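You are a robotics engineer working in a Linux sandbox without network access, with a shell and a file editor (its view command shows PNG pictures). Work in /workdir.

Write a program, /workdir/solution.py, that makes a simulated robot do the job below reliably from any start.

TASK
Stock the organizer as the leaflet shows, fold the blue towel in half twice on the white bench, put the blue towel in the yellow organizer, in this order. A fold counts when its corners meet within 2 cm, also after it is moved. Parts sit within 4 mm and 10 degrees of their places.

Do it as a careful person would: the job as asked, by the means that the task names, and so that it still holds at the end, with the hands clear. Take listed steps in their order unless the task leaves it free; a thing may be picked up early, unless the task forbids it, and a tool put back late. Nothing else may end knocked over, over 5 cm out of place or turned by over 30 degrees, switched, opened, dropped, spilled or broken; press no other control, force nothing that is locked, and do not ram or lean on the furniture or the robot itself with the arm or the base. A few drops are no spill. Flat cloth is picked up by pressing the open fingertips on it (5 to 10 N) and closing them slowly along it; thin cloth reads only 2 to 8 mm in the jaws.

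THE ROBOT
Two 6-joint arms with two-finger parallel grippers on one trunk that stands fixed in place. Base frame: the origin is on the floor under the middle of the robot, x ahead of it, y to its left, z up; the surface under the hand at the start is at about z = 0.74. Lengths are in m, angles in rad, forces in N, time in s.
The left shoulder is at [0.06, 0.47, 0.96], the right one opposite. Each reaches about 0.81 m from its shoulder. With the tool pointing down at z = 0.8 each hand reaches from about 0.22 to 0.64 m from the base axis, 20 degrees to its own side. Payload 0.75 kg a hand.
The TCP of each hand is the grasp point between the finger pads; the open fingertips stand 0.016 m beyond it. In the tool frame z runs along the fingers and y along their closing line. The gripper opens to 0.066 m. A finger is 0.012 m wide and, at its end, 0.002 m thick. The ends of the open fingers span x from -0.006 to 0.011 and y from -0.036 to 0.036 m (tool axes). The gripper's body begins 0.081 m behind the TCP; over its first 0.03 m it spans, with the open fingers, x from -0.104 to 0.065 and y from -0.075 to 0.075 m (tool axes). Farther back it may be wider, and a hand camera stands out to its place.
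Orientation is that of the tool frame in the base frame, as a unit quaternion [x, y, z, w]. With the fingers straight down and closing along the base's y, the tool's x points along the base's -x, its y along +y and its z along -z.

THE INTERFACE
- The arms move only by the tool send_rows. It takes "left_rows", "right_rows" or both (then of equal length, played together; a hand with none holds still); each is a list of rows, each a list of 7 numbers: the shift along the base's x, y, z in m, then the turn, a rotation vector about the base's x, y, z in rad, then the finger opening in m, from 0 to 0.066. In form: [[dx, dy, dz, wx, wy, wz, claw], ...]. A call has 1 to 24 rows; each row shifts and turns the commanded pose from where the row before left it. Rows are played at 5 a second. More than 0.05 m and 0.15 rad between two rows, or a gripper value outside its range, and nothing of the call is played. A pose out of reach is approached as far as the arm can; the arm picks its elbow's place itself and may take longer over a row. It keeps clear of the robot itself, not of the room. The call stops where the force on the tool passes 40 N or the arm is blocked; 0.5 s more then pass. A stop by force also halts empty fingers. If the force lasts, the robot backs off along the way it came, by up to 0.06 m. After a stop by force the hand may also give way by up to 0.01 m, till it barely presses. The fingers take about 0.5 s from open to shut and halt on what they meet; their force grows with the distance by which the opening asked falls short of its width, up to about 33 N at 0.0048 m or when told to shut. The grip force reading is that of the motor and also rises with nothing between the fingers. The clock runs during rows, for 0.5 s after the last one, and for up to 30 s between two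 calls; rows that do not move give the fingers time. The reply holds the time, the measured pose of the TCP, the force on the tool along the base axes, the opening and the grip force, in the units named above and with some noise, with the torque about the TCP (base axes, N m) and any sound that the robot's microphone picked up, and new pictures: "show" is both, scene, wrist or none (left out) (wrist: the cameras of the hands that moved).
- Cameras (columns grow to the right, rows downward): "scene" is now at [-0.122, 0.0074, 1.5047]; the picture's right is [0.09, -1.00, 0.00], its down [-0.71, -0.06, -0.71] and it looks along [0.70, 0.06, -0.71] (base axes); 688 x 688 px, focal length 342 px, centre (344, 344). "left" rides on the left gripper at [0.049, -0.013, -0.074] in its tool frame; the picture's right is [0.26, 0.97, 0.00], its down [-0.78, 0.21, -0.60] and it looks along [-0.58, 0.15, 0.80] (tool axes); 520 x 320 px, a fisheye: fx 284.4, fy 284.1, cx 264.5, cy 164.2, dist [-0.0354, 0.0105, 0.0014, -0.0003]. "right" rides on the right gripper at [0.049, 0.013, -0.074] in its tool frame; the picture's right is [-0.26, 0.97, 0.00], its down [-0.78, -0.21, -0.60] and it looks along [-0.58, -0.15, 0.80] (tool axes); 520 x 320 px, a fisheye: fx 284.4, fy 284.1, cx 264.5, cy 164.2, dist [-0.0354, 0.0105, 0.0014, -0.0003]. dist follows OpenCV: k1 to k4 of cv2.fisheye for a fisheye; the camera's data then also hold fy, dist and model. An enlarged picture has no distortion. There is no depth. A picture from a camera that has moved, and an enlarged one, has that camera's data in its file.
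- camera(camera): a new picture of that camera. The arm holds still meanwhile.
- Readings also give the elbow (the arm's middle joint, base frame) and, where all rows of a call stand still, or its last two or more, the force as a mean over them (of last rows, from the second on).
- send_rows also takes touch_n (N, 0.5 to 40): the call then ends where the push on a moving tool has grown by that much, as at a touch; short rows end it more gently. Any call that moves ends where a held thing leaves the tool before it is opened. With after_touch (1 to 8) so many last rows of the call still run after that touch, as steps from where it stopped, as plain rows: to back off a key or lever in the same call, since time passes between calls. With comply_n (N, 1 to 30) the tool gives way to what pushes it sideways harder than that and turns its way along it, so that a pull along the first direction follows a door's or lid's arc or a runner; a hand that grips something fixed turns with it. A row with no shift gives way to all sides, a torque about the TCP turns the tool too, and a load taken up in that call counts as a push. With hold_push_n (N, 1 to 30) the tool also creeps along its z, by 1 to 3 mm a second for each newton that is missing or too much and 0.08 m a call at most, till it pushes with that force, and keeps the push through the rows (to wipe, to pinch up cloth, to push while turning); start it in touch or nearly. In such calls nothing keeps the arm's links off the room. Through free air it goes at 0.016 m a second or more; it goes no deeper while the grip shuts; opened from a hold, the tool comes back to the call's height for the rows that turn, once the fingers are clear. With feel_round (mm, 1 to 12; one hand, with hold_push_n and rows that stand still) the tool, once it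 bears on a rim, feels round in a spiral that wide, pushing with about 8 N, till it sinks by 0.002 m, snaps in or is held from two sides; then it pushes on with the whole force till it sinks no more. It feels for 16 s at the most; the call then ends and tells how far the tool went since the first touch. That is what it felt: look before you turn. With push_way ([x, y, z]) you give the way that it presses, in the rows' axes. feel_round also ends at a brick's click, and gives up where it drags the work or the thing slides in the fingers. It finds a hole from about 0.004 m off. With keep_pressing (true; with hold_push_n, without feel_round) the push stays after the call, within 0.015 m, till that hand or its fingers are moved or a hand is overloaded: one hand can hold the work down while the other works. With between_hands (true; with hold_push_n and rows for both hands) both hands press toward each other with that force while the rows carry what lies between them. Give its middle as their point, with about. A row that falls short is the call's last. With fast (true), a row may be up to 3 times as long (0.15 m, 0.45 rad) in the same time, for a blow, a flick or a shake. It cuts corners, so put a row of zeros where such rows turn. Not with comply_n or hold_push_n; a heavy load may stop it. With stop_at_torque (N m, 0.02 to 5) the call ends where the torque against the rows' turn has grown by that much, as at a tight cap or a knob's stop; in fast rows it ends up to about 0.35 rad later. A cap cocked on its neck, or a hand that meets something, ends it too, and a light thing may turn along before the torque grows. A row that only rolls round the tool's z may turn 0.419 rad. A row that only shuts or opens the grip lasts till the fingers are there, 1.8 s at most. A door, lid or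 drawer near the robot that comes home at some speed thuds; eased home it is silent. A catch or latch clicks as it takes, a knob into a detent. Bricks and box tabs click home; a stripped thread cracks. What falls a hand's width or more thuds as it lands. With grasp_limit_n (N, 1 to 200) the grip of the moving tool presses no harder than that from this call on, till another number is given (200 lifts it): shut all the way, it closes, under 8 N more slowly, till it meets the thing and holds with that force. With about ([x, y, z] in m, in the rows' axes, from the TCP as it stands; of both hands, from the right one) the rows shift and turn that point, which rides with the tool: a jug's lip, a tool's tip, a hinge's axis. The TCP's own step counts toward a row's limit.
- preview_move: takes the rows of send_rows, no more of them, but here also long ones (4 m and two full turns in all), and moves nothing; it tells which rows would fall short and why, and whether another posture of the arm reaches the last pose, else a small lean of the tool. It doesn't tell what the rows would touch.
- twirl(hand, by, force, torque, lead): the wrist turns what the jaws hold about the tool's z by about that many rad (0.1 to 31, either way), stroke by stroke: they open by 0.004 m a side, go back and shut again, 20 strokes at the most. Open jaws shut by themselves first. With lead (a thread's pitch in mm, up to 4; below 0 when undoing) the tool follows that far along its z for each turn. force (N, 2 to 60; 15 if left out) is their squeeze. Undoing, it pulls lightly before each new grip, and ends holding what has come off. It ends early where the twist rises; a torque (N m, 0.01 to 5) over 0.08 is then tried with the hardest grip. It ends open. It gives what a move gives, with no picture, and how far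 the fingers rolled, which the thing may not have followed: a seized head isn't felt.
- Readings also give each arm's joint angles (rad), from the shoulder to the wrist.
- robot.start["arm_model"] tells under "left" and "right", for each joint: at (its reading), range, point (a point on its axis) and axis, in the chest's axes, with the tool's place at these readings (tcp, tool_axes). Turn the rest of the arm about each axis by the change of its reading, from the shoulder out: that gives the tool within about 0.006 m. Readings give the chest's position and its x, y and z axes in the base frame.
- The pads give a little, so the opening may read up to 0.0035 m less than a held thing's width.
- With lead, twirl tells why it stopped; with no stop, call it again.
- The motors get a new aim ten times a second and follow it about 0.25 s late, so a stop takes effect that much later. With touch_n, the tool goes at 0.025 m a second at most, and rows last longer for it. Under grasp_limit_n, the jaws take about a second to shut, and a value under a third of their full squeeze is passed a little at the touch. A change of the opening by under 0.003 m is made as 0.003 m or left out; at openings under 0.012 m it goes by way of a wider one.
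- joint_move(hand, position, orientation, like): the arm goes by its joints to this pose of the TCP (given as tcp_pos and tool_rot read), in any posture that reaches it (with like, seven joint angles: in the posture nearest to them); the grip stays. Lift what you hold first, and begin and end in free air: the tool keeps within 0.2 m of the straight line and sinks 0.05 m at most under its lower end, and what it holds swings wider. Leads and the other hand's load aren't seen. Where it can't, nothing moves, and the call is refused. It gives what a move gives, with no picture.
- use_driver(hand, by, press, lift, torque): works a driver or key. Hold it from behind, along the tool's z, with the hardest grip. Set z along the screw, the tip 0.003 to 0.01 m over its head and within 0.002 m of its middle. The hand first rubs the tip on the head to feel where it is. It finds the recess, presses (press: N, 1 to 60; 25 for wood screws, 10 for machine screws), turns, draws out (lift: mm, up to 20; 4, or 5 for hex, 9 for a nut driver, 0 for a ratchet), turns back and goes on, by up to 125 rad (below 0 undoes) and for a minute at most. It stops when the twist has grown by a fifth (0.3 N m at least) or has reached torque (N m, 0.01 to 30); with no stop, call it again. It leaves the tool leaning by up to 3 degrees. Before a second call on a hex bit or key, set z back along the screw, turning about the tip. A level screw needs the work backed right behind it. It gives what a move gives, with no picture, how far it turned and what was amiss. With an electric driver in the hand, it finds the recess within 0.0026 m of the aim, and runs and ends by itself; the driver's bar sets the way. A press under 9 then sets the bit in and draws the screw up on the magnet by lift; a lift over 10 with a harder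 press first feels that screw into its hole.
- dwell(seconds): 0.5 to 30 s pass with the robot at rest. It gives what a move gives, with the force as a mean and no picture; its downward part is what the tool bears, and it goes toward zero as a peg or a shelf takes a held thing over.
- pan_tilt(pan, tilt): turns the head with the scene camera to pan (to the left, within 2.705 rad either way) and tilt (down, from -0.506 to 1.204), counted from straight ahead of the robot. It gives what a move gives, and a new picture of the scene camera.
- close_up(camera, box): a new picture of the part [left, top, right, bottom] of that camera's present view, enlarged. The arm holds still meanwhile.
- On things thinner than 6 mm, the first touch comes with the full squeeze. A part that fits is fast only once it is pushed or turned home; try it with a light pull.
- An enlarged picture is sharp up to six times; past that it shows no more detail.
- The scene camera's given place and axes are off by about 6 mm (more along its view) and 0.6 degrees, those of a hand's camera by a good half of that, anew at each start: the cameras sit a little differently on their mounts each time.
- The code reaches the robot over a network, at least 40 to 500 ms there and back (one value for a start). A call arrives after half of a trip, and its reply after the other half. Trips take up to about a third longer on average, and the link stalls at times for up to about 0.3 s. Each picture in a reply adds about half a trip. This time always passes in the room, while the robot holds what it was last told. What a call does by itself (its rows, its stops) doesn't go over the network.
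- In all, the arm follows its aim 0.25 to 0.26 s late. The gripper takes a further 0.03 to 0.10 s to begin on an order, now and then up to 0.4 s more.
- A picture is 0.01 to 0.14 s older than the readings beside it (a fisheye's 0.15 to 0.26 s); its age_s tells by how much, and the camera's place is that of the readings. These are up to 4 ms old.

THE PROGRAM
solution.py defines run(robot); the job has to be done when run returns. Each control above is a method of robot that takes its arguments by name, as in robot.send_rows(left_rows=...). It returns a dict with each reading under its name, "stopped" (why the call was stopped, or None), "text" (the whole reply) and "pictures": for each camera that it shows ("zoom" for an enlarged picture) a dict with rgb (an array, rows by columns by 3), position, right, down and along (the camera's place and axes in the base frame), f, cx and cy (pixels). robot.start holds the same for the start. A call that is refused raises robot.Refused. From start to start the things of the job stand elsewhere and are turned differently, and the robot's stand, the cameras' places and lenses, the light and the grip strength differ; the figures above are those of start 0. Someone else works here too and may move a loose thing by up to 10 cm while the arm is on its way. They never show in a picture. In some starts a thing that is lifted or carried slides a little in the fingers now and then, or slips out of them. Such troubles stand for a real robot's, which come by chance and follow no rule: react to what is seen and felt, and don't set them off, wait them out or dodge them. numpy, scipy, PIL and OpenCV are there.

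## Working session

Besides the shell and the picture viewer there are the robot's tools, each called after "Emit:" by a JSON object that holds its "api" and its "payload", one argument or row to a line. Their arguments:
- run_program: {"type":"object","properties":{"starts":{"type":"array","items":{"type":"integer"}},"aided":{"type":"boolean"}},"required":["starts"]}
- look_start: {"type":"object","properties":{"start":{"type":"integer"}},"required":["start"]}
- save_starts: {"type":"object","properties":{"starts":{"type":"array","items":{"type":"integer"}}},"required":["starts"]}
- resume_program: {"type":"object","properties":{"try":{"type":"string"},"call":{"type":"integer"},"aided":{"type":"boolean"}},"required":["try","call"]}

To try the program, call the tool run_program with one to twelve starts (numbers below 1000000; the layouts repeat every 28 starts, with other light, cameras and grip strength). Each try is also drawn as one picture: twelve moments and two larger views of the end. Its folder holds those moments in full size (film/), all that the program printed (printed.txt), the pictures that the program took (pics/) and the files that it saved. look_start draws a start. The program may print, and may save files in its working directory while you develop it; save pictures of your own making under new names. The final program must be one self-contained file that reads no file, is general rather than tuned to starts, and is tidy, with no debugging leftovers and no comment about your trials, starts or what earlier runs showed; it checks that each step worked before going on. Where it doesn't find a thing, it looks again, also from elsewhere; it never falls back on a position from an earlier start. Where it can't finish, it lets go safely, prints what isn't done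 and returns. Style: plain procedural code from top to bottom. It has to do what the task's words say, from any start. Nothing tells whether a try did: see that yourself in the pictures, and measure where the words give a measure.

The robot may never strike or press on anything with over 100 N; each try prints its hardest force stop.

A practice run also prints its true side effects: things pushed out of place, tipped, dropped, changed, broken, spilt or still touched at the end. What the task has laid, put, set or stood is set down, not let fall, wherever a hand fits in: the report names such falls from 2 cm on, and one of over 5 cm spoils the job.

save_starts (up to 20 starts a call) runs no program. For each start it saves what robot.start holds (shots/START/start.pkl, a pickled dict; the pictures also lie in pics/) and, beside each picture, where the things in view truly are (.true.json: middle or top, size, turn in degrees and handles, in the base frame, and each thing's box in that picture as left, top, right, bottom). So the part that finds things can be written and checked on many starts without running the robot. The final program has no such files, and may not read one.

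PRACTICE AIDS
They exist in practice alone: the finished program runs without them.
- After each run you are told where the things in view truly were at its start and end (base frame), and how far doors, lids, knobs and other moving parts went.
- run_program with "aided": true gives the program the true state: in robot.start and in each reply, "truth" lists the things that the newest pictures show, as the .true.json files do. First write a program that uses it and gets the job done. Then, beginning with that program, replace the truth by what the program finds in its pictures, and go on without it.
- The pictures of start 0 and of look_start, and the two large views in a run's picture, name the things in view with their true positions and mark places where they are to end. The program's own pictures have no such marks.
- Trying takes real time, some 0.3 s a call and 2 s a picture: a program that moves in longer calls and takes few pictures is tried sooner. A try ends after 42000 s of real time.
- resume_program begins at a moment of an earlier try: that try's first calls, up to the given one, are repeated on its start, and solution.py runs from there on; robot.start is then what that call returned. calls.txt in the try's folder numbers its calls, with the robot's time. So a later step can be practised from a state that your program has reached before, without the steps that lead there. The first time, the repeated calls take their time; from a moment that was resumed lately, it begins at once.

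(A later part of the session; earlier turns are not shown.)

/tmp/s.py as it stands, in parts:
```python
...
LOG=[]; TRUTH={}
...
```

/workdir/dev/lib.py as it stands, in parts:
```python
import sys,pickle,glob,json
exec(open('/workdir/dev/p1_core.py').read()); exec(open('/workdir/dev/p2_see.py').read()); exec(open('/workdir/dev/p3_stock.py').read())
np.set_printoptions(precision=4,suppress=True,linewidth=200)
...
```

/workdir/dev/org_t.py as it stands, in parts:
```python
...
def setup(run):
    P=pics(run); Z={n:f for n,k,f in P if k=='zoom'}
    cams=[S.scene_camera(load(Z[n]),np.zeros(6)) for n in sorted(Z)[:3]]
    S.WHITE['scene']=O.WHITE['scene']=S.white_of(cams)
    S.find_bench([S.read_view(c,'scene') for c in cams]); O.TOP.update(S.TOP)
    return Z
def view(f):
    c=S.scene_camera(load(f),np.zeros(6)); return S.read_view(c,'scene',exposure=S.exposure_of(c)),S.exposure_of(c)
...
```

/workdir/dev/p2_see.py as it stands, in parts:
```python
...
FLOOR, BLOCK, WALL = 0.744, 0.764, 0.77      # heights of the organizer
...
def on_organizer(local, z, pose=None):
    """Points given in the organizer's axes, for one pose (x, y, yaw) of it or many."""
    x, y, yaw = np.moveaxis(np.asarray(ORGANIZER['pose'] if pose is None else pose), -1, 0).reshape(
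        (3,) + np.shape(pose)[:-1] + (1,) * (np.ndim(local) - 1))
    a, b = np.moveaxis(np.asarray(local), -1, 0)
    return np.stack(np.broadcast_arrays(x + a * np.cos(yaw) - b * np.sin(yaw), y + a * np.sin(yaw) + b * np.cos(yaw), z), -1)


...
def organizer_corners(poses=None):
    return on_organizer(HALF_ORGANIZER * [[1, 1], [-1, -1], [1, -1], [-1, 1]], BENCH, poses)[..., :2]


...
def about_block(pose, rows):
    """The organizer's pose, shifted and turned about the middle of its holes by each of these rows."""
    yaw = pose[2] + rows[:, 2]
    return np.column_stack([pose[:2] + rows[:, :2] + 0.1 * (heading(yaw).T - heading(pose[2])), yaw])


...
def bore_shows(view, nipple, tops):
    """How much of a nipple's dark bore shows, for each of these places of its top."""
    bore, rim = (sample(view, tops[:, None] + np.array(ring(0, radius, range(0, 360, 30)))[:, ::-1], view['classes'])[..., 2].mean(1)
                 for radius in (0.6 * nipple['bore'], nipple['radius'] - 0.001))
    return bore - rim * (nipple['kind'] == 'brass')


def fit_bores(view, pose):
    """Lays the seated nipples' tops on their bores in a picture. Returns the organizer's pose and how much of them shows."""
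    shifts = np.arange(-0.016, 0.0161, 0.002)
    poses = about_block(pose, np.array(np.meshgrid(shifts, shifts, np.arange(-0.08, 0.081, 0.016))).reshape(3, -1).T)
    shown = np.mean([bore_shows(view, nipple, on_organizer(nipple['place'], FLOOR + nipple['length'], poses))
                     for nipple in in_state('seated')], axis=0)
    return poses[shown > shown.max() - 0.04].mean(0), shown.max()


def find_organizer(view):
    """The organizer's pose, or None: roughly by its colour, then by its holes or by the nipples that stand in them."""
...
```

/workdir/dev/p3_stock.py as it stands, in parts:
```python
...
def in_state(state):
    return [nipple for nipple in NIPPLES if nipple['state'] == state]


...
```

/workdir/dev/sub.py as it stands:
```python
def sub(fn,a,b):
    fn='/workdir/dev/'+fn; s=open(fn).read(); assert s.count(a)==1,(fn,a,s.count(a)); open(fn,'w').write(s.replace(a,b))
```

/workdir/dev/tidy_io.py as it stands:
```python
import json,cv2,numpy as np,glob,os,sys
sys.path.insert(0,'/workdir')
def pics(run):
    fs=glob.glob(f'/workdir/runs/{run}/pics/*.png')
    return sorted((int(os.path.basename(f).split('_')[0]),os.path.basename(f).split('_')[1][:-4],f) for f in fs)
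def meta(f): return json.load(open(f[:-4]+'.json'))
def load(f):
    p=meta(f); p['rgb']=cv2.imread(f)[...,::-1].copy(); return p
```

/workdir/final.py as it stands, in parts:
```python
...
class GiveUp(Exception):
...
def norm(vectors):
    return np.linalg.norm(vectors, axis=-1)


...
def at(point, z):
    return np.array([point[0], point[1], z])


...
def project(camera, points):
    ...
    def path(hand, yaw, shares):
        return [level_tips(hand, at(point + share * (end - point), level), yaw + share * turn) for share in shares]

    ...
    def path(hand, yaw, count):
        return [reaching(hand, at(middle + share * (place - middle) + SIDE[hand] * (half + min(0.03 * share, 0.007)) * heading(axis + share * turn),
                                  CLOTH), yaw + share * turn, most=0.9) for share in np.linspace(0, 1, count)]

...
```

```bash
cd /workdir/dev; sed -n 470,536p p5_towel.py; sed -n 690,928p p5_towel.py; cat p4_slide.py
```

```text
def shove(robot, point, end, turn, level=CLOTH):
    """Presses the open fingertips on the towel and slides and turns it with them. Tells whether a hand reaches."""
    shares = np.linspace(0, 1, int(max(norm(end - point) / 0.02, abs(turn) / 0.1)) + 2)

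    def path(hand, yaw, shares):
        return [level_tips(hand, at(point + share * (end - point), level), yaw + share * turn) for share in shares]

    options = []
    for hand in ARM:
        for yaw in bearing((point + end) / 2 - SHOULDER[hand][:2]) - turn / 2 + np.linspace(-1.2, 1.2, 9):
            poses = path(hand, yaw, np.linspace(0, 1, 7))
            if all(pose is not None for pose in poses):
                options.append((max(effort(hand, pose) for pose in poses), hand, yaw))
    if not options:
        return False
    _, hand, yaw = min(options)
    poses = [pose for pose in path(hand, yaw, shares) if pose is not None]
    grips = {hand: {'pose': (poses[0][0] + 0.002 * UP, poses[0][1]), 'yaw': yaw, 'opening': OPEN}}
    hover(robot, grips)
    press_down(robot, grips)
    lower = min(tips(hand)[2] - level - 0.002, 0.01) * UP
    follow(robot, {hand: [(position + lower, axes) for position, axes in poses[:1] + poses]}, hold_push_n=14, push_way=[0, 0, -1])
    log('   shoved', hand, mm(tcp(hand)[0] - poses[-1][0]), mm(turn_between(poses[-1][1], tcp(hand)[1])), ARM[hand]['force'])
    leave_cloth(robot, [hand])
    TOWEL['middle'] = end
    return True


def hands_gap(left, right):
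    points = gripper_points(0.03)[::3]
    return cKDTree(left[0] + points @ left[1].T).query(right[0] + points @ right[1].T)[0].min()


def wheel(robot, middle, axis, half, place, turn):
    """Presses a hand on each end of the towel, so far from its middle along the heading axis,
    and slides and turns it with both, keeping it taut. Tells whether they reach."""
    def path(hand, yaw, count):
        return [reaching(hand, at(middle + share * (place - middle) + SIDE[hand] * (half + min(0.03 * share, 0.007)) * heading(axis + share * turn),
                                  CLOTH), yaw + share * turn, most=0.9) for share in np.linspace(0, 1, count)]

    options = {hand: [(yaw, path(hand, yaw, 6)) for yaw in axis + np.arange(-4, 4) * np.pi / 4] for hand in ARM}
    options = {hand: [(yaw, poses) for yaw, poses in found if None not in poses and abs(yaw_of(hand, poses[-1]) - yaw_of(hand, poses[0]) - turn) < 1]
               for hand, found in options.items()}
    choices = [(min(min(map(hands_gap, left, right)), 0.06) - 0.01 * max(effort('left', pose) for pose in left)
                - 0.01 * max(effort('right', pose) for pose in right)
                - 0.002 * (abs(yaw_of('left', left[0])) + abs(yaw_of('right', right[0]) - 1)), a, b)
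               for a, left in options['left'] for b, right in options['right'] if min(map(hands_gap, left, right)) > 0.025]
    if not choices:
        return False
    yaws = dict(zip(ARM, max(choices)[1:]))
    paths = {hand: path(hand, yaw, int(max(norm(place - middle) / 0.02, abs(turn) / 0.1)) + 4) for hand, yaw in yaws.items()}
    log('   wheel', max(choices), axis, turn)
    grips = {hand: {'pose': (poses[0][0] + 0.002 * UP, poses[0][1]), 'yaw': yaws[hand], 'opening': 0} for hand, poses in paths.items()}
    hover(robot, grips, None)
    press_down(robot, grips)
    follow(robot, {hand: [(position + min(tips(hand)[2] - CLOTH - 0.002, 0.01) * UP, axes) for position, axes in poses[:1] * 2 + poses]
                   for hand, poses in paths.items()}, hold_push_n=8, push_way=[0, 0, -1])
    log('   wheeled', *[(mm(tcp(hand)[0] - paths[hand][-1][0]), ARM[hand]['force']) for hand in ARM])
    leave_cloth(robot, list(ARM))
    TOWEL['middle'] = place
    return True


# ---------------------------------------------------------------- pulling the towel open

    return False


def fold_corner():
    """Where the towel's near right corner is to lie for folding."""
    x = max(TOP['edges'][0] + 0.04, 0.3)
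    return np.array([x, max(organizer_corners()[:, 1].max() + 0.04, np.interp(x, [0.3, 0.4], [0.01, -0.04]))])


def hang_out(robot, hand, place, way):
    """Lifts the towel by one hand till it hangs free over a place, which leaves a true corner lowest,
    and lays that end out by going down along a way. Tells whether the hand still holds it."""
    (x, y), start, yaw = place, tips(hand), ARM[hand]['yaw']
    end = -0.5 * SIDE[hand] + np.clip(yaw + 0.5 * SIDE[hand], -1.2, 1.2)
    ARM[hand].update(lean=0, pitch=0)
    stand_aside(robot)
    lead_cloth(robot, {hand: [[*start[:2], max(start[2], BENCH + 0.12), yaw], [x, max(start[1], y - 0.1), BENCH + 0.35, end],
                              [x, y, BENCH + 0.46, end]]}, 0.04)
    note(robot.dwell(seconds=1))
    TOWEL['middle'] = place + [0.04, 0] + 0.1 * way
    stations = ((0.045, 0.39), (0.18, 0.24), (0.34, 0.08) if hand == 'left' else (0.32, 0.13))
    return lead_cloth(robot, {hand: [[*(place + out * way), BENCH + z, end] for out, z in stations]})


def take_lowest(robot, hand):
    """Takes the corner that hangs lowest from the other hand. Tells whether it did."""
    (x, y), shift = fold_corner(), np.zeros(2)
    place, way = ([x + 0.06, y + 0.04], heading(np.pi / 2)) if hand == 'right' else ([x + 0.02, min(y + 0.15, 0.37 - 0.7 * x)], heading(-0.75))
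    for _ in range(3):
        if not hang_out(robot, other_hand(hand), place + shift, way):
            break
        outline, held = look_at_towel(robot), tips(other_hand(hand))[:2]
        end = outline[np.argmin(outline @ way)]
        snap('end', [(end - 0.05 * way, end)])
        if (held - end) @ way < 0.13:
            break
        corners = [corner for corner in outline_corners(outline) if (corner['point'] - end) @ way < 0.04]
        if take_second(robot, hand, sorted(corners, key=lambda corner: corner['point'] @ way - 0.04 * corner['quality'])):
            return True
        if norm(end - place - shift) > 0.22:
            break
        shift = np.clip(shift + place - end, [-0.05, -0.09], 0.04)
    return False


def span():
    return norm(tips('left') - tips('right'))


def lead_edge(robot, stations, width, y, step=0.03, twists=None):
    """Carries the edge held by both hands through stations (x, z over the bench), square to the robot, so wide and about y.
    On the way, a hand named in twists turns by so much more and comes to lean so much."""
    edge = tips('left') - tips('right')
    start = np.r_[(tips('left') + tips('right')) / 2, norm(edge[:2]), wrap(bearing(edge) - np.pi / 2)]
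    goals = np.array([[x, y, BENCH + z, width, 0] for x, z in stations])
    states, ways = np.vstack([np.linspace(start, goals[0], 7), goals[1:]]), {}
    gone = np.cumsum(norm(np.diff(states[:, :3], axis=0)) + 1e-6)
    for hand, arm in ARM.items():
        twist, lean = (twists or {}).get(hand, (0, arm['lean']))
        ways[hand] = [[*(state[:2] + SIDE[hand] * state[3] / 2 * heading(state[4] + np.pi / 2)), state[2],
                       arm['yaw'] + state[4] - start[4] + share * twist, arm['lean'] + share * (lean - arm['lean'])]
                      for state, share in zip(states[1:], gone / gone[-1])]
    return lead_cloth(robot, ways, step)


def hanging_twists(hands):
    """For those of the hands that hold a corner by its tip: the twist and lean that set it as it would hang by itself.
    So the edge between the hands doesn't flop over."""
    edge, twists = bearing(tips('left') - tips('right')), {}
    for hand in hands:
        inward = SIDE[hand] * np.cos(ARM[hand]['yaw'] - edge) < 0
        if ARM[hand]['inner'] and (inward or hand == 'left'):
            twists[hand] = wrap(2 * (edge - ARM[hand]['yaw'])) / 2, 0.6 if inward else -0.6
    return twists


def hang_taut(robot, widest, twists):
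    """Lifts the towel by both hands and parts them till it holds them back. Tells whether they still hold it."""
    def part(step):
        before = span()
        lead_cloth(robot, {'left': [[*(tips('left') + [0, step, 0]), ARM['left']['yaw']]]}, 0.008)
        log('     part', mm(span()), mm(span() - before))
        return span() - before

    (near, right), width, gains = fold_corner(), np.clip(span() - 0.01, 0.2, 0.29), [0.015]
    level = max(BENCH + 0.08, *(tips(hand)[2] for hand in ARM))
    if (lead_cloth(robot, {hand: [[*tips(hand)[:2], level, ARM[hand]['yaw']]] for hand in ARM})
            and lead_edge(robot, [(near, 0.33)], width, right + 0.012 + width / 2, 0.04, twists)):
        while span() < widest and np.mean(gains[-2:]) > 0.0122:
            gains.append(part(0.015))
        part(-0.006)
    log('   taut', mm(span()), [ARM[hand]['width'] for hand in ARM], *[nearest_true(tips(hand)) for hand in ARM])
    log('   twists', ''.join(h[0] + '-+'[t[1] > 0] for h, t in twists.items()) or '.', [round(float(ARM[h]['yaw']), 1) for h in ARM])
    wide(robot, 'taut')
    return all(map(holds_cloth, ARM))


def near_edge(y):
    return (TOP['edges'][0] - TOP['inward'][0, 1] * y) / TOP['inward'][0, 0]


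def gap_in_front():
    """Whether cloth can hang down between the robot and the bench."""
    return near_edge(0.15) > 0.228


def lay_over_edge(robot, hang, width, y, beyond, pitch=0, twists=None):
    """Lowers the end of what hangs so long from the hands in front of the bench, if there is a gap, and draws it onto the bench
    till the hands are so far beyond its edge. So it comes to lie smooth, with nothing tucked under. With the left fingers
    pitched back, the layers between them bend less and stay even. Tells whether both hands still hold it."""
    edge = max(near_edge(y), 0.25)
    x, rest = (max(edge - 0.055, 0.215), hang - 0.06) if gap_in_front() else (0.24, hang + 0.01)
    end = min(edge + beyond, 0.045 + np.sqrt(0.73 ** 2 - (y - width / 2 + 0.47) ** 2))
    lead_edge(robot, [(x + 0.04, max(hang + 0.005, rest)), (x - 0.005, max(hang + 0.005, rest))], width, y)
    if pitch:
        lead_cloth(robot, {'left': [[*tips('left'), ARM['left']['yaw'], ARM['left']['lean'], pitch]]})
    note(robot.dwell(seconds=0.6))
    lead_edge(robot, [(x, rest)], width, y, 0.02)
    TOWEL['middle'], run_out = np.array([end - hang / 2, y]), rest if gap_in_front() else max(rest, end - edge - 0.04)
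    return lead_edge(robot, [(edge + 0.25 * rest, 0.82 * rest), (min(edge + 0.68 * run_out, end - 0.06), 0.45 * rest + 0.01),
                             (min(edge + run_out, end - 0.04), 0.035), (end - 0.025, 0.016), (end, 0.01)], width, y, 0.025, twists)


def lay_corners(robot, hands):
    """Lets go of the far corners of the towel."""
    for hand in hands:
        ARM[hand]['inner'] = abs(ARM[hand]['inner']) * np.sign(heading(ARM[hand]['yaw'] + np.pi / 2) @ [-1, -SIDE[hand]])
    smooth_out(robot, hands)


def holders(robot):
    """The hands that hold the towel. One that has lost it opens and rises."""
    for hand in ARM:
        if 'tip' in ARM[hand] and not holds_cloth(hand):
            let_go(robot, [hand])
    return list(filter(holds_cloth, ARM))


def set_towel_down(robot):
    """Sets the towel down well within the bench, if a hand holds it."""
    hands = holders(robot)
    if hands:
        lead_cloth(robot, {hand: [[*(fold_corner() + [0.16, 0.2 + 0.14 * SIDE[hand]]), BENCH + 0.02, ARM[hand]['yaw'], 0]] for hand in hands})
        smooth_out(robot, hands)


def lies_well(outline):
    """Whether the towel, laid out by an edge, is best let go: it lies lengthwise, or shows a whole edge to be taken by."""
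    corners = sorted((corner for corner in outline_corners(outline) if corner['point'][0] < outline[:, 0].max() - 0.14 and corner['quality'] > 0.5),
                     key=lambda corner: -corner['quality'])
    edge = corners[0]['point'] - corners[1]['point'] if corners[1:] else np.zeros(2)
    breadth, length = laid_size(outline)
    if 0.275 < norm(edge) < 0.345 and (norm(edge) < 0.31 or abs(edge[0]) > 0.18 * norm(edge)):
        return True
    return min(breadth, length) > 0.228 and (length < 0.255 if breadth > 0.318 else min(breadth, length) > 0.28)


def laid_size(outline):
    """How broad the towel lies near its free end, and how long between the hands."""
    across = outline[np.abs(outline[:, 0] - outline[:, 0].min() - 0.09) < 0.002, 1]
    along = outline[np.abs(outline[:, 1] - (tips('left') + tips('right'))[1] / 2) < 0.03, 0]
    return [np.ptp(points) if len(points) else 0 for points in (across, along)]


def lay_by_edge(robot, newly):
    """Lays the towel out by the edge between the hands, of which those named have newly taken hold. Tells whether they still hold it."""
    twists = hanging_twists(newly)
    return hang_taut(robot, 0.312, twists) and lay_over_edge(robot, LONG - 0.01, span(), fold_corner()[1] + 0.012 + span() / 2, LONG + 0.012,
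                                                             twists={hand: (0.7 * SIDE[hand], 0) for hand in twists})


def lay_by_diagonal(robot):
    """Lays the towel out as a triangle, if the hands hold opposite corners. Where the right hand doesn't reach far enough
    to bring its tip onto the bench, the left one goes on alone. Tells whether it did."""
    if not (hang_taut(robot, 0.38, {}) and span() > 0.328 and lay_over_edge(robot, 0.25, span(), fold_corner()[1] + 0.012 + span() / 2, 0.29)):
        return False
    right = tips('right')
    turn = max(4 * (right[0] - near_edge(0.2) - 0.29), -0.25)
    return turn > -0.1 or lead_cloth(robot, {'left': [[*(right + rot_z(turn) @ (tips('left') - right)), ARM['left']['yaw'] + turn]]})


def take_next_corner(robot):
    """Changes the left hand over to the corner that comes next round from the right hand. Tells whether it did."""
    def angle(corner):
        return wrap(bearing(corner['point'] - tips('right')[:2]) - np.pi / 2)

    lay_corners(robot, ['left'])
    corners = [corner for corner in outline_corners(look_at_towel(robot))
               if norm(corner['point'] - tips('right')[:2]) > 0.17 and corner['quality'] > 0.12 and angle(corner) > 0.35]
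    corners.sort(key=lambda corner: -angle(corner) - 0.15 * corner['quality'])
    snap('next', [(corner['point'] - 0.05 * corner['inward'], corner['point']) for corner in corners[:1]])
    return take_second(robot, 'left', [corner for corner in corners if angle(corner) > angle(corners[0]) - 0.3])


def spread_towel(robot):
    """Goes from any hold on the towel to the two corners of a short edge, and lays it out with them far from the robot.
    Held by one point, its lowest corner is the opposite one. Laid out by these two or by a long edge, the corner
    that comes nearest on the right shares a short edge with that in the right hand."""
    newly, opposite, turned = list(ARM), False, False
    for rounds in range(20):
        hands = holders(robot)
        if not hands:
            return
        TOWEL.update(loose=None, missed=[], drags=[], fresh=False)
        if len(hands) == 1:
            newly, opposite, turned = [other_hand(hands[0])], True, False
            if rounds > 11 or not take_lowest(robot, newly[0]):
                break
        elif opposite:
            if lay_by_diagonal(robot):
                take_next_corner(robot)
            elif len(holders(robot)) == 2:
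                let_go(robot, [other_hand(newly[0])], 0.05)
            newly, opposite = ['left'], False
        elif lay_by_edge(robot, newly):
            outline = look_at_towel(robot)
            snap('laid %.0f' % (1e3 * laid_size(outline)[0]))
            spread = min(laid_size(outline)) > 0.228
            if lies_well(outline) or spread and turned:
                return lay_corners(robot, list(ARM))
            if spread:
                if not take_next_corner(robot):
                    return lay_corners(robot, ['right'])
                newly, turned = ['left'], True
            elif len(newly) == 2 and span() > 0.3:
                opposite = True
            else:
                lay_corners(robot, ['right'])
    set_towel_down(robot)


def pull_clear(robot, outline):
    """Draws a towel that hangs over the bench's near edge or lies close to the organizer into the free. Tells whether it did."""
    middle, gap = centre_of(outline), organizer_gap(outline).min()
    aside, hanging = 0.06 - max(gap, 0.01) if gap < 0.035 else 0, np.sum(outline[:, 0] < TOP['edges'][0] + 0.012) > 12
    on_bench = outline[np.abs(outline[:, 1] - middle[1]) < 0.05, 0].max() - near_edge(middle[1])
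    ahead = min(room_at(outline[outline[:, 0] > middle[0]] + [0.09, aside]).min() + 0.08, 0.09, LONG + 0.022 - on_bench)
    way = np.array([ahead * (ahead > 0.02 and hanging), aside])
    return way.any() and any(shove(robot, place, place + way, 0) for place in (middle + 0.08 * unit(way), middle))


# ---------------------------------------------------------------- making room on the bench

ASIDE = {'left': (np.array([0.3, 0.6, 0.93]), tool(0.3)), 'right': (np.array([0.27, -0.47, 0.97]), tool(0.3))}
EASY_REACH = 0.56            # a more stretched arm reads its own friction as a high force
SPIN = 0.028                 # pushed this far (m) beside its centre of mass, the organizer turns by 1 rad per m


def cross(a, b):
    return a[..., 0] * b[..., 1] - a[..., 1] * b[..., 0]


def low_tip(axes):
    """The lowest point of the fingertips, in the tool's axes."""
    return np.stack(np.broadcast_arrays(0.002 + 0.006 * np.clip(-axes[..., 2, 0] / 0.1, -1, 1), 0, TIP), -1)


def strain(hand, positions, axes):
    return np.maximum(norm(positions - HAND * axes[..., 2] - SHOULDER[hand]) - EASY_REACH, 0)


def part_arms(robot):
    """Frees arms that stand in each other's way: the left hand draws back to its side, and the higher hand rises."""
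    higher = max(ARM, key=lambda hand: tcp(hand)[0][2])
    log('   BLOCKED', *[mm(tcp(hand)[0]) for hand in ARM])
    for hand, shift in (('left', [0, 0.07, 0]), (higher, 0.05 * UP)):
        move(robot, hand, tcp(hand)[0] + shift, tcp(hand)[1])


def stand_aside(robot):
    """Takes the empty hands out of the scene camera's view of the bench's middle."""
    for attempt in range(4):
        hands, paths = [hand for hand in ARM if norm(tcp(hand)[0] - ASIDE[hand][0]) > 0.04 and 'tip' not in ARM[hand]], {}
        if not hands:
            return
        if attempt > 1:
            part_arms(robot)
        for hand in hands:
            position, axes = tcp(hand)
            clear = position + max(0.92 - position[2], 0) * (UP - 0.5 * axes[:, 2] * [1, 1, 0]), axes
            paths[hand] = line(hand, (position, axes), clear, 0.048) + line(hand, clear, ASIDE[hand], 0.048)
        follow(robot, paths)


def organizer_weight():
    """The organizer's centre of mass, in its own axes."""
    seated = in_state('seated')
    masses = np.array([0.5] + [140 * nipple['radius'] * nipple['length'] for nipple in seated])
    return masses @ ([(-0.035, 0)] + [nipple['place'] for nipple in seated]) / masses.sum()


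def possible_pushes():
    """Pushes with the open fingertips on each side of the organizer. Yields their poses and the organizer's along them."""
    weight, gone = organizer_weight(), np.arange(0, 0.42, 0.003)
    for side in np.arange(4) * np.pi / 2:
        normal, across = heading(side), heading(side + np.pi / 2)
        half = HALF_ORGANIZER @ np.abs(across) - 0.042
        for place in np.r_[np.linspace(-half, half, 9), weight @ across + np.array([-0.012, 0, 0.012])]:
            yaws = ORGANIZER['pose'][2] + gone * (weight @ across - place) / SPIN
            centres = on_organizer(weight, 0)[:2] + 0.003 * (np.cumsum(heading(yaws + side), 1).T - heading(yaws[0] + side))
            poses = np.column_stack([centres - rot_z(yaws)[:, :2, :2] @ weight, yaws])
            touches = on_organizer(place * across - HALF_ORGANIZER * normal, BENCH + 0.006, poses)
            steps = np.unique(np.searchsorted(np.cumsum(norm(np.diff(touches, axis=0))), np.arange(0, 0.4, 0.014))[:-1])
            for lean in (0.5, 0.8):
                axes = tool(yaws[steps] + side, lean)
                yield touches[steps] - np.einsum('nij,nj->ni', axes, low_tip(axes)), axes, poses[steps]


def best_push(cost):
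    """The hand and the path of the push that lowers a cost of the organizer's pose the most, or None."""
    corners, heights = organizer_corners(), widened(height_map(), 0.004)
    room = min(leaflet_gap(corners).min() - 0.005, 0.015), min(bench_margin(corners).min() - 0.003, -0.03)
    best = (cost(ORGANIZER['pose'][None])[0] - 0.012, None)
    for positions, axes, poses in possible_pushes():
        corners, start = organizer_corners(poses), positions[0] - 0.022 * unit(axes[0, :, 2] * [1, 1, 0])
        doubt = 0.025 * np.abs(poses[:, 2] - poses[0, 2])
        free = (leaflet_gap(corners).min(1) > room[0] + doubt) & (bench_margin(corners).min(1) > room[1] + doubt)
        crowded = max(sunk(heights, gripper_points(OPEN), start, axes[0]), 0)
        for hand in ARM:
            fine = np.cumprod(free & reaches(hand, positions, axes) & reaches(hand, start, axes[0])) > 0
            costs = cost(poses) + doubt + 0.3 * (strain(hand, positions, axes) + crowded) + 10 * ~fine
            if costs.min() < best[0] and leaflet_gap(start - 0.15 * axes[0, :, 2]) > 0.06:
                best = (costs.min(), (hand, [(start, axes[0])] + list(zip(positions, axes))[:np.argmin(costs) + 1], poses[np.argmin(costs)]))
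    return best[1]


def find_organizer_again(robot, near):
    stand_aside(robot)
    for half in (0.3, 0.45):
        pose = find_organizer(scene_look(robot, near, half))
        if pose is not None:
            return place_organizer(pose)
    raise GiveUp('the organizer is not to be seen')


def slide_organizer(robot, cost, tries, left_behind):
    """Pushes the organizer till the cost of its pose is low, adding the poses that it is pushed from to a list."""
    for _ in range(tries):
        push = best_push(cost) if cost(ORGANIZER['pose'][None])[0] > 0.03 else None
        if push is None:
            break
        hand, path, expected = push
        if travel(robot, hand, path[0], height_map(), grip=OPEN):
            left_behind.append(ORGANIZER['pose'])
            follow(robot, {hand: path[1:]})
            log('  pushed', hand, mm(tcp(hand)[0] - path[0][0]), mm(tcp(hand)[0] - path[-1][0]), ARM[hand]['force'])
            position, axes = tcp(hand)
            move(robot, hand, position - 0.025 * axes[:, 2], axes)
        before = ORGANIZER['pose']  #dev
        find_organizer_again(robot, (ORGANIZER['pose'][:2] + expected[:2]) / 2)
        log('  slid', mm(ORGANIZER['pose'] - before), 'of', mm(expected - before), 'now', ORGANIZER['pose'], 'left', mm(organizer_corners()[:, 1].max()))


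def make_room(robot, way_back):
    """Slides the organizer to the right, so that both hands reach the free part of the bench, and notes the way back."""
    def cost(poses):
        in_the_way = np.maximum(organizer_corners(poses)[..., 1].max(1) + 0.09, 0)
        too_far = np.maximum(poses[:, 0] + TRAY[0] * np.cos(poses[:, 2]) - 0.57, 0)
        return in_the_way * (1 + np.abs(wrap(4 * poses[:, 2])) / 3) + 0.5 * too_far

    look_over_bench(robot)
    slide_organizer(robot, cost, 5, way_back)


def slide_back(robot, way_back):
    """Slides the organizer back through the poses that it was pushed from. Tells whether it ends near the first."""
    def cost(poses):
        return norm(poses[:, :2] - way_back[-1][:2]) + 0.12 * np.abs(wrap(poses[:, 2] - way_back[-1][2]))

    while way_back:
        slide_organizer(robot, cost, 1 if way_back[1:] else 4, [])
        if not way_back[1:]:
            off = ORGANIZER['pose'] - way_back[0]
            return norm(off[:2]) < 0.048 and abs(wrap(off[2])) < 0.5
        way_back.pop()
    return True
```

```bash
cd /workdir/dev; cat org_t.py | head -40; cat > org_t3.py <<'E'
import sys; sys.path.insert(0,'/workdir/dev')
from org_t import *
fb=S.fit_bores; LOG=[]
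def fit_bores(v,p):
    r=fb(v,p); LOG.append((p.round(3),r[0].round(3),round(r[1],2))); return r
S.fit_bores=fit_bores
for x in S.NIPPLES: x['state']='seated'
Z=setup('129_start2022'); ims=[]
for n in [n for n in sorted(Z) if 477<=n<500]:
    if meta(Z[n])['f']>1300: continue
    v,e=view(Z[n]); LOG.clear(); p=S.find_organizer(v)
    print(n,meta(Z[n])['f'],p)
    for l in LOG: print('    ',l)
    im=v['rgb'][...,::-1].copy()
    if p is not None and n in (488,489):
        for x in S.NIPPLES:
            u=S.project(v,S.on_organizer(x['place'],S.FLOOR+x['length'],p)); cv2.circle(im,tuple(np.int32(u)),2,(0,0,255),-1)
        for c in S.organizer_corners(p):
            u=S.project(v,S.at(c,S.WALL)); cv2.circle(im,tuple(np.int32(u)),3,(255,0,0),-1)
        ims.append(im)
cv2.imwrite('/workdir/view/a.png',np.hstack(ims))
E
time python3 org_t3.py
```

```text
import sys; sys.path.insert(0,'/workdir/dev')
from tidy_io import *
import final as S, sol_129 as O, time
np.set_printoptions(precision=2,suppress=True,linewidth=200)
def setup(run):
    P=pics(run); Z={n:f for n,k,f in P if k=='zoom'}
    cams=[S.scene_camera(load(Z[n]),np.zeros(6)) for n in sorted(Z)[:3]]
    S.WHITE['scene']=O.WHITE['scene']=S.white_of(cams)
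    S.find_bench([S.read_view(c,'scene') for c in cams]); O.TOP.update(S.TOP)
    return Z
def view(f):
    c=S.scene_camera(load(f),np.zeros(6)); return S.read_view(c,'scene',exposure=S.exposure_of(c)),S.exposure_of(c)
def coarse(view):
    grid = S.level_grid((0.5, -0.08), 0.56, 0.004, S.BLOCK)[25:-25]
    likeness=S.organizer_likeness(view, grid); out=[]
    patch = S.level_grid((0.002, 0.002), 0.236, 0.004)[..., :2]
    for k,yaw in enumerate(np.radians(np.arange(-180, 180, 3))):
        if k not in PAT: PAT[k]=S.organizer_pattern(patch @ S.rot_z(yaw)[:2, :2])
        pattern=PAT[k]
        _, score, _, (column, row) = cv2.minMaxLoc(cv2.matchTemplate(likeness, pattern, cv2.TM_CCORR))
        out.append((score / np.abs(pattern).sum(), *(grid[row, column, :2] - patch[0, 0]), yaw))
    return np.array(out)
PAT={}
if __name__=='__main__':
  for run in ['128_start1026']+['129_start%d'%s for s in range(2001,2029,3)]:
    Z=setup(run); ref=meta(Z[sorted(Z)[3]])
    ns=[n for n in sorted(Z) if abs(meta(Z[n])['cx']-ref['cx'])<1 and abs(meta(Z[n])['f']-ref['f'])<1]
    print(run)
    for n in ns[:1]+(ns[2:3] if '2013' in run else ns[-2:-1])+ns[-1:]:
        v,e=view(Z[n]); c=coarse(v); b=c[c[:,0].argmax()]
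        other=c[np.abs(S.wrap(c[:,3]-b[3]))>0.8][:,0].max()
        ph,con=S.fit_holes(v,b[1:],0.012); po=S.fit_outline(v,b[1:])
        for x in S.NIPPLES: x['state']='seated'
        S.place_organizer(po)
        print('  ',n,'exp %.2f score %.2f other %.2f'%(e,b[0],other),'outline',(po*1000).round(1),'coarse',((b[1:]-po)*1000).round(),'holes %.2f'%con,((ph-po)*1000).round(1),'bores %.2f'%np.mean([S.bore_shows(v,x,0.001) for x in S.NIPPLES[:6]]))
477 1100.5 [0.57 0.01 1.66]
     (array([0.56, 0.01, 1.68]), array([0.57, 0.01, 1.66]), np.float32(0.88))
     (array([ 0.6 ,  0.06, -3.09]), array([ 0.6 ,  0.04, -3.09]), np.float32(0.08))
     (array([ 0.54,  0.1 , -1.52]), array([ 0.55,  0.09, -1.52]), np.float32(0.05))
     (array([0.5 , 0.05, 0.05]), array([0.5 , 0.04, 0.05]), np.float32(0.09))
479 1135.8 None
     (array([ 0.51, -0.11,  1.52]), array([ 0.51, -0.11,  1.52]), np.float32(0.0))
     (array([ 0.29, -0.31,  3.09]), array([ 0.28, -0.31,  3.03]), np.float32(0.04))
     (array([ 0.56, -0.01, -1.68]), array([ 0.56, -0.01, -1.68]), np.float32(0.0))
     (array([ 0.55, -0.05, -0.05]), array([ 0.55, -0.05, -0.05]), np.float32(0.0))
481 1100.5 [0.57 0.01 1.66]
     (array([0.56, 0.01, 1.68]), array([0.57, 0.01, 1.66]), np.float32(0.88))
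     (array([ 0.6 ,  0.06, -3.09]), array([ 0.6 ,  0.04, -3.09]), np.float32(0.08))
     (array([ 0.54,  0.1 , -1.52]), array([ 0.55,  0.09, -1.52]), np.float32(0.05))
     (array([0.5 , 0.05, 0.05]), array([0.5 , 0.04, 0.05]), np.float32(0.09))
483 1135.8 None
     (array([ 0.51, -0.11,  1.52]), array([ 0.51, -0.11,  1.52]), np.float32(0.0))
     (array([ 0.29, -0.31,  3.09]), array([ 0.28, -0.31,  3.03]), np.float32(0.04))
     (array([ 0.56, -0.01, -1.68]), array([ 0.56, -0.01, -1.68]), np.float32(0.0))
     (array([ 0.55, -0.05, -0.05]), array([ 0.55, -0.05, -0.05]), np.float32(0.0))
488 1141.9 [ 0.6  -0.2   1.85]
     (array([ 0.62, -0.17, -2.88]), array([ 0.61, -0.17, -2.91]), np.float32(0.07))
     (array([ 0.54, -0.11, -1.31]), array([ 0.54, -0.11, -1.31]), np.float32(0.0))
     (array([ 0.52, -0.19,  0.26]), array([ 0.51, -0.17,  0.26]), np.float32(0.08))
     (array([ 0.58, -0.19,  1.83]), array([ 0.59, -0.2 ,  1.85]), np.float32(0.38))
489 1167.0 [ 0.59 -0.23  1.86]
     (array([ 0.62, -0.17, -2.88]), array([ 0.61, -0.17, -2.92]), np.float32(0.07))
     (array([ 0.54, -0.11, -1.31]), array([ 0.54, -0.11, -1.31]), np.float32(0.0))
     (array([ 0.52, -0.19,  0.26]), array([ 0.51, -0.18,  0.26]), np.float32(0.08))
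     (array([ 0.58, -0.21,  1.94]), array([ 0.59, -0.23,  1.86]), np.float32(0.68))
real	0m5.061s
user	0m5.107s
sys	0m0.128s
```

View /workdir/view/a.png

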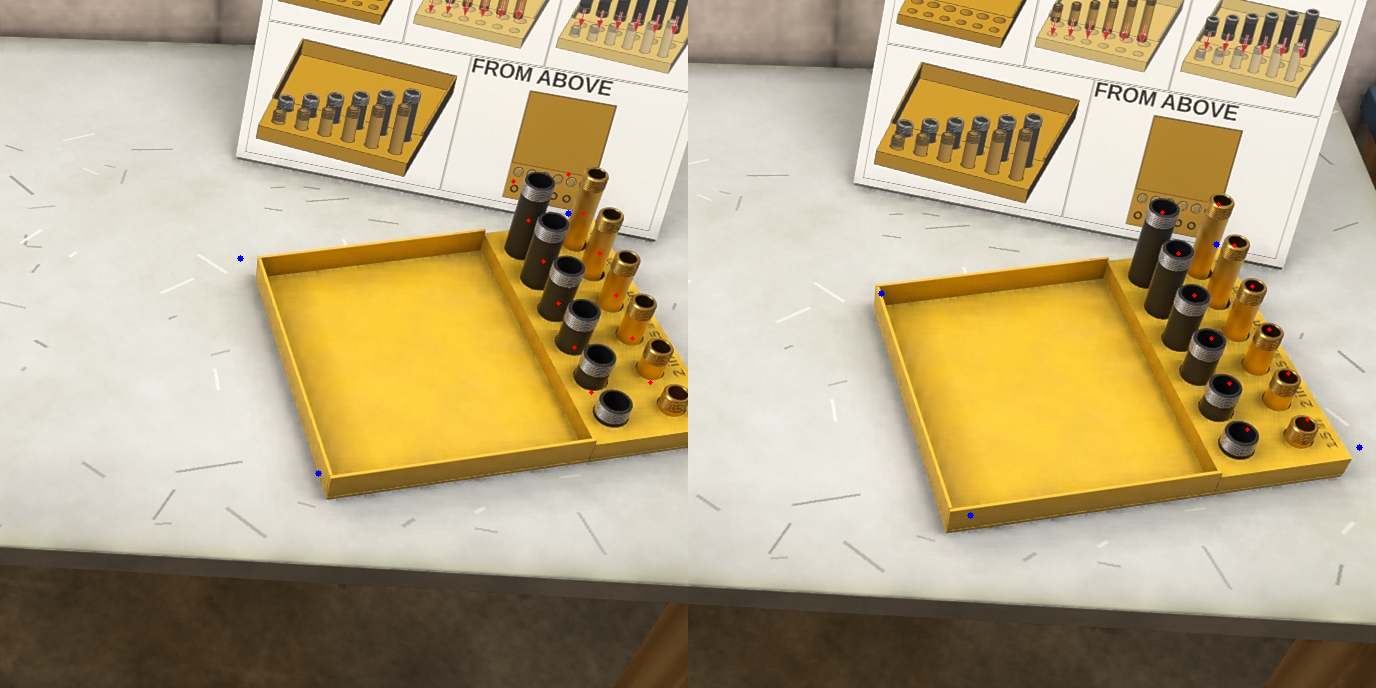

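```bash
cd /workdir/dev; cat > ed1.py <<'E'
from sub import sub
sub('p2_see.py','''    shifts = np.arange(-0.016, 0.0161, 0.002)
    poses = about_block(pose, np.array(np.meshgrid(shifts, shifts, np.arange(-0.08, 0.081, 0.016))).reshape(3, -1).T)
    shown = np.mean([bore_shows(view, nipple, on_organizer(nipple['place'], FLOOR + nipple['length'], poses))
                     for nipple in in_state('seated')], axis=0)
    return poses[shown > shown.max() - 0.04].mean(0), shown.max()
''','''    for step, count, nearly in ((0.003, 14, 0), (0.0015, 4, 0.04)):
        shifts = step * np.arange(-count, count + 1)
        rows = np.array(np.meshgrid(shifts, shifts, 8 * step * np.arange(-7, 8))).reshape(3, -1).T
        poses = about_block(pose, rows)
        shown = np.mean([bore_shows(view, nipple, on_organizer(nipple['place'], FLOOR + nipple['length'], poses))
                         for nipple in in_state('seated')], axis=0) - 2 * norm(rows[:, :2])
        pose = poses[shown >= shown.max() - nearly].mean(0)
    return pose, shown.max()
''')
E
PYTHONPATH=. python3 ed1.py; cd ..; python3 dev/strip.py; cd dev; time python3 org_t3.py; (time python3 org_t2.py > /tmp/org2.txt 2>&1 &) 
```

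```text
unused: []
2868 lines; 15 over 140
477 1100.5 [0.57 0.01 1.65]
     (array([0.56, 0.01, 1.68]), array([0.57, 0.01, 1.65]), np.float64(0.88))
     (array([ 0.6 ,  0.06, -3.09]), array([ 0.61,  0.03, -3.06]), np.float64(0.12))
     (array([ 0.54,  0.1 , -1.52]), array([ 0.55,  0.09, -1.51]), np.float64(0.05))
     (array([0.5 , 0.05, 0.05]), array([ 0.5 ,  0.03, -0.04]), np.float64(0.09))
479 1135.8 None
     (array([ 0.51, -0.11,  1.52]), array([ 0.51, -0.11,  1.52]), np.float64(0.0))
     (array([ 0.29, -0.31,  3.09]), array([ 0.25, -0.3 ,  2.92]), np.float64(0.23))
     (array([ 0.56, -0.01, -1.68]), array([ 0.56, -0.01, -1.68]), np.float64(0.0))
     (array([ 0.55, -0.05, -0.05]), array([ 0.55, -0.05, -0.05]), np.float64(0.0))
481 1100.5 [0.57 0.01 1.65]
     (array([0.56, 0.01, 1.68]), array([0.57, 0.01, 1.65]), np.float64(0.89))
     (array([ 0.6 ,  0.06, -3.09]), array([ 0.61,  0.03, -3.06]), np.float64(0.12))
     (array([ 0.54,  0.1 , -1.52]), array([ 0.55,  0.09, -1.51]), np.float64(0.05))
     (array([0.5 , 0.05, 0.05]), array([ 0.5 ,  0.03, -0.04]), np.float64(0.09))
483 1135.8 None
     (array([ 0.51, -0.11,  1.52]), array([ 0.51, -0.11,  1.52]), np.float64(0.0))
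     (array([ 0.29, -0.31,  3.09]), array([ 0.25, -0.3 ,  2.92]), np.float64(0.23))
     (array([ 0.56, -0.01, -1.68]), array([ 0.56, -0.01, -1.68]), np.float64(0.0))
     (array([ 0.55, -0.05, -0.05]), array([ 0.55, -0.05, -0.05]), np.float64(0.0))
488 1141.9 [ 0.6  -0.23  1.8 ]
     (array([ 0.62, -0.17, -2.88]), array([ 0.6 , -0.18, -2.98]), np.float64(0.12))
     (array([ 0.54, -0.11, -1.31]), array([ 0.54, -0.1 , -1.31]), np.float64(0.0))
     (array([ 0.52, -0.19,  0.26]), array([ 0.53, -0.23,  0.1 ]), np.float64(0.16))
     (array([ 0.58, -0.19,  1.83]), array([ 0.6 , -0.23,  1.8 ]), np.float64(0.8))
489 1167.0 [ 0.6  -0.23  1.8 ]
     (array([ 0.62, -0.17, -2.88]), array([ 0.6 , -0.18, -2.98]), np.float64(0.12))
     (array([ 0.54, -0.11, -1.31]), array([ 0.54, -0.1 , -1.31]), np.float64(0.0))
     (array([ 0.52, -0.19,  0.26]), array([ 0.53, -0.23,  0.13]), np.float64(0.16))
     (array([ 0.58, -0.21,  1.94]), array([ 0.6 , -0.23,  1.8 ]), np.float64(0.81))
real	0m8.657s
user	0m9.041s
sys	0m0.251s
```

View /workdir/view/a.png

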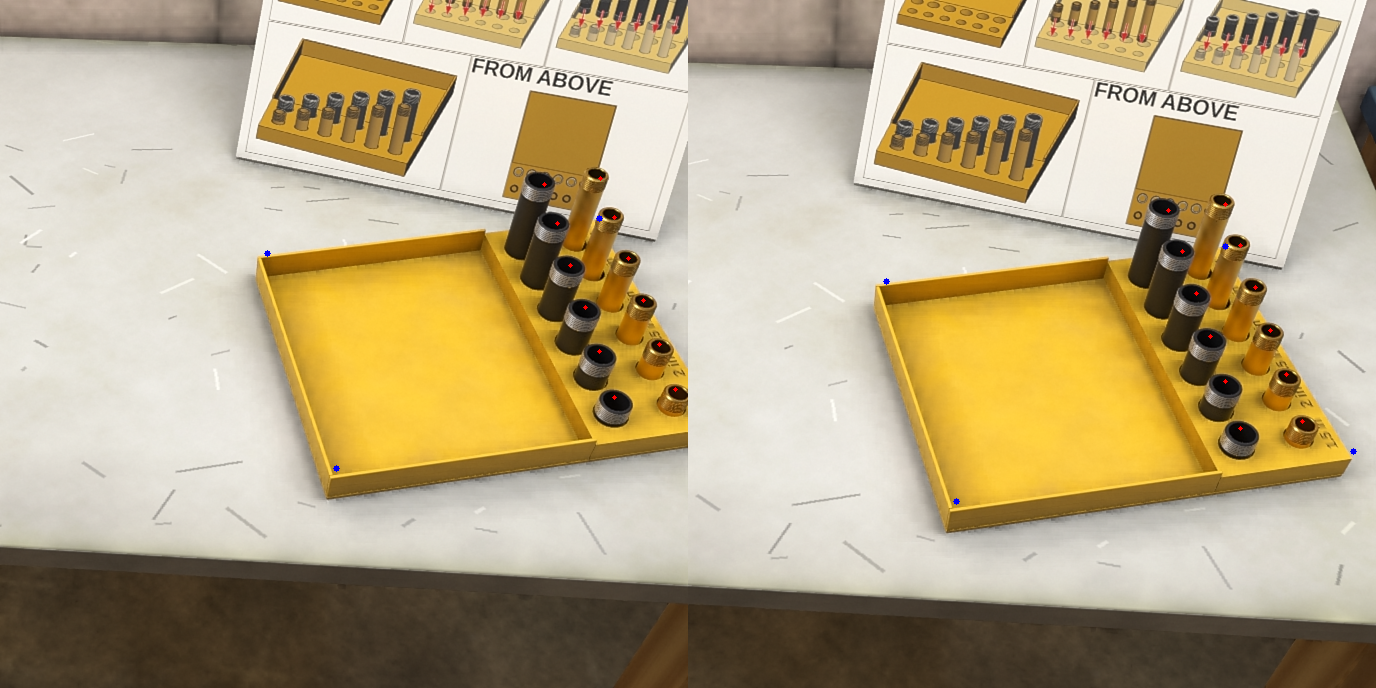

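```bash
cd /workdir; cat > /tmp/lz.py <<'E'
import sys; sys.path.insert(0,'/workdir/dev')
from tidy_io import *
out=[]
for run in ['128_start1026']+['129_start%d'%s for s in range(2001,2029,3)]:
    Z=[(n,meta(f)['f']) for n,k,f in pics(run) if k=='zoom']
    st=[i for i,(n,f) in enumerate(Z) if f>3000]
    if '2013' in run or '2022' in run: continue
    out.append(run[-4:]+':'+','.join(str(Z[i-1][0]) for i in st[-2:]))
print(' '.join(out))
E
python3 dev/pick.py 300 6 0.13 $(python3 /tmp/lz.py)
```

```text
128_start1026 546 sides [169.7 156.  165.7 154.7] missing [6.4 2.4 1.2 5.5] crooked 0.8 flat_half False
128_start1026 571 sides [154.3 153.  148.8 175.9] missing [ 2.4  1.2  2.6 12.6] crooked 8.3 flat_half False
129_start2001 780 sides [169.7 156.8 157.7 155.1] missing [3.6 2.6 0.5 5. ] crooked 1.7 flat_half False
129_start2001 812 sides [150.6 159.2 149.6 168.2] missing [10.3  2.   3.8  3.8] crooked 8.4 flat_half False
129_start2004 1268 sides [170.5 153.6 160.6 159.2] missing [3.7 0.9 0.9 9.3] crooked 1.5 flat_half False
129_start2004 1307 sides [150.6 152.9 154.6 187.6] missing [ 2.9  2.9 13.3  5.5] crooked 4.1 flat_half False
129_start2007 535 sides [172.3 157.  166.  159.4] missing [2.6 2.  1.  6.5] crooked 1.4 flat_half False
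129_start2007 560 sides [155.2 164.1 148.5 175.8] missing [2.2 6.1 4.1 5. ] crooked 6.2 flat_half False
129_start2010 1261 sides [165.8 155.6 163.1 148.6] missing [3.9 2.5 1.  3.1] crooked 1.2 flat_half False
129_start2010 1285 sides [151.8 149.7 143.5 176.2] missing [0.8 2.4 3.3 8.5] crooked 9.0 flat_half False
129_start2016 634 sides [169.5 154.1 163.  156.6] missing [2.5 0.9 0.5 5.2] crooked 1.4 flat_half False
129_start2016 659 sides [153.1 165.9 150.6 168.7] missing [1.3 2.4 2.6 4.7] crooked 6.4 flat_half False
129_start2019 2091 sides [168.3 157.7 166.3 153.6] missing [6.6 1.3 2.2 1.6] crooked 0.9 flat_half False
129_start2019 2115 sides [155.3 153.6 145.4 176.8] missing [ 3.8  3.2  0.9 11.2] crooked 10.3 flat_half False
129_start2025 1781 sides [168.4 157.9 162.3 160.8] missing [8.5 3.2 0.2 8.6] crooked 1.6 flat_half False
129_start2025 1805 sides [148.2 156.2 161.1 173.4] missing [3.2 2.7 6.6 9.5] crooked 1.4 flat_half False
129_start2028 553 sides [166.6 156.3 170.4 158.9] missing [4.4 2.3 4.1 5.6] crooked 1.4 flat_half False
129_start2028 578 sides [152.8 159.6 149.  175.6] missing [1.4 0.7 5.5 9.3] crooked 8.9 flat_half False
```

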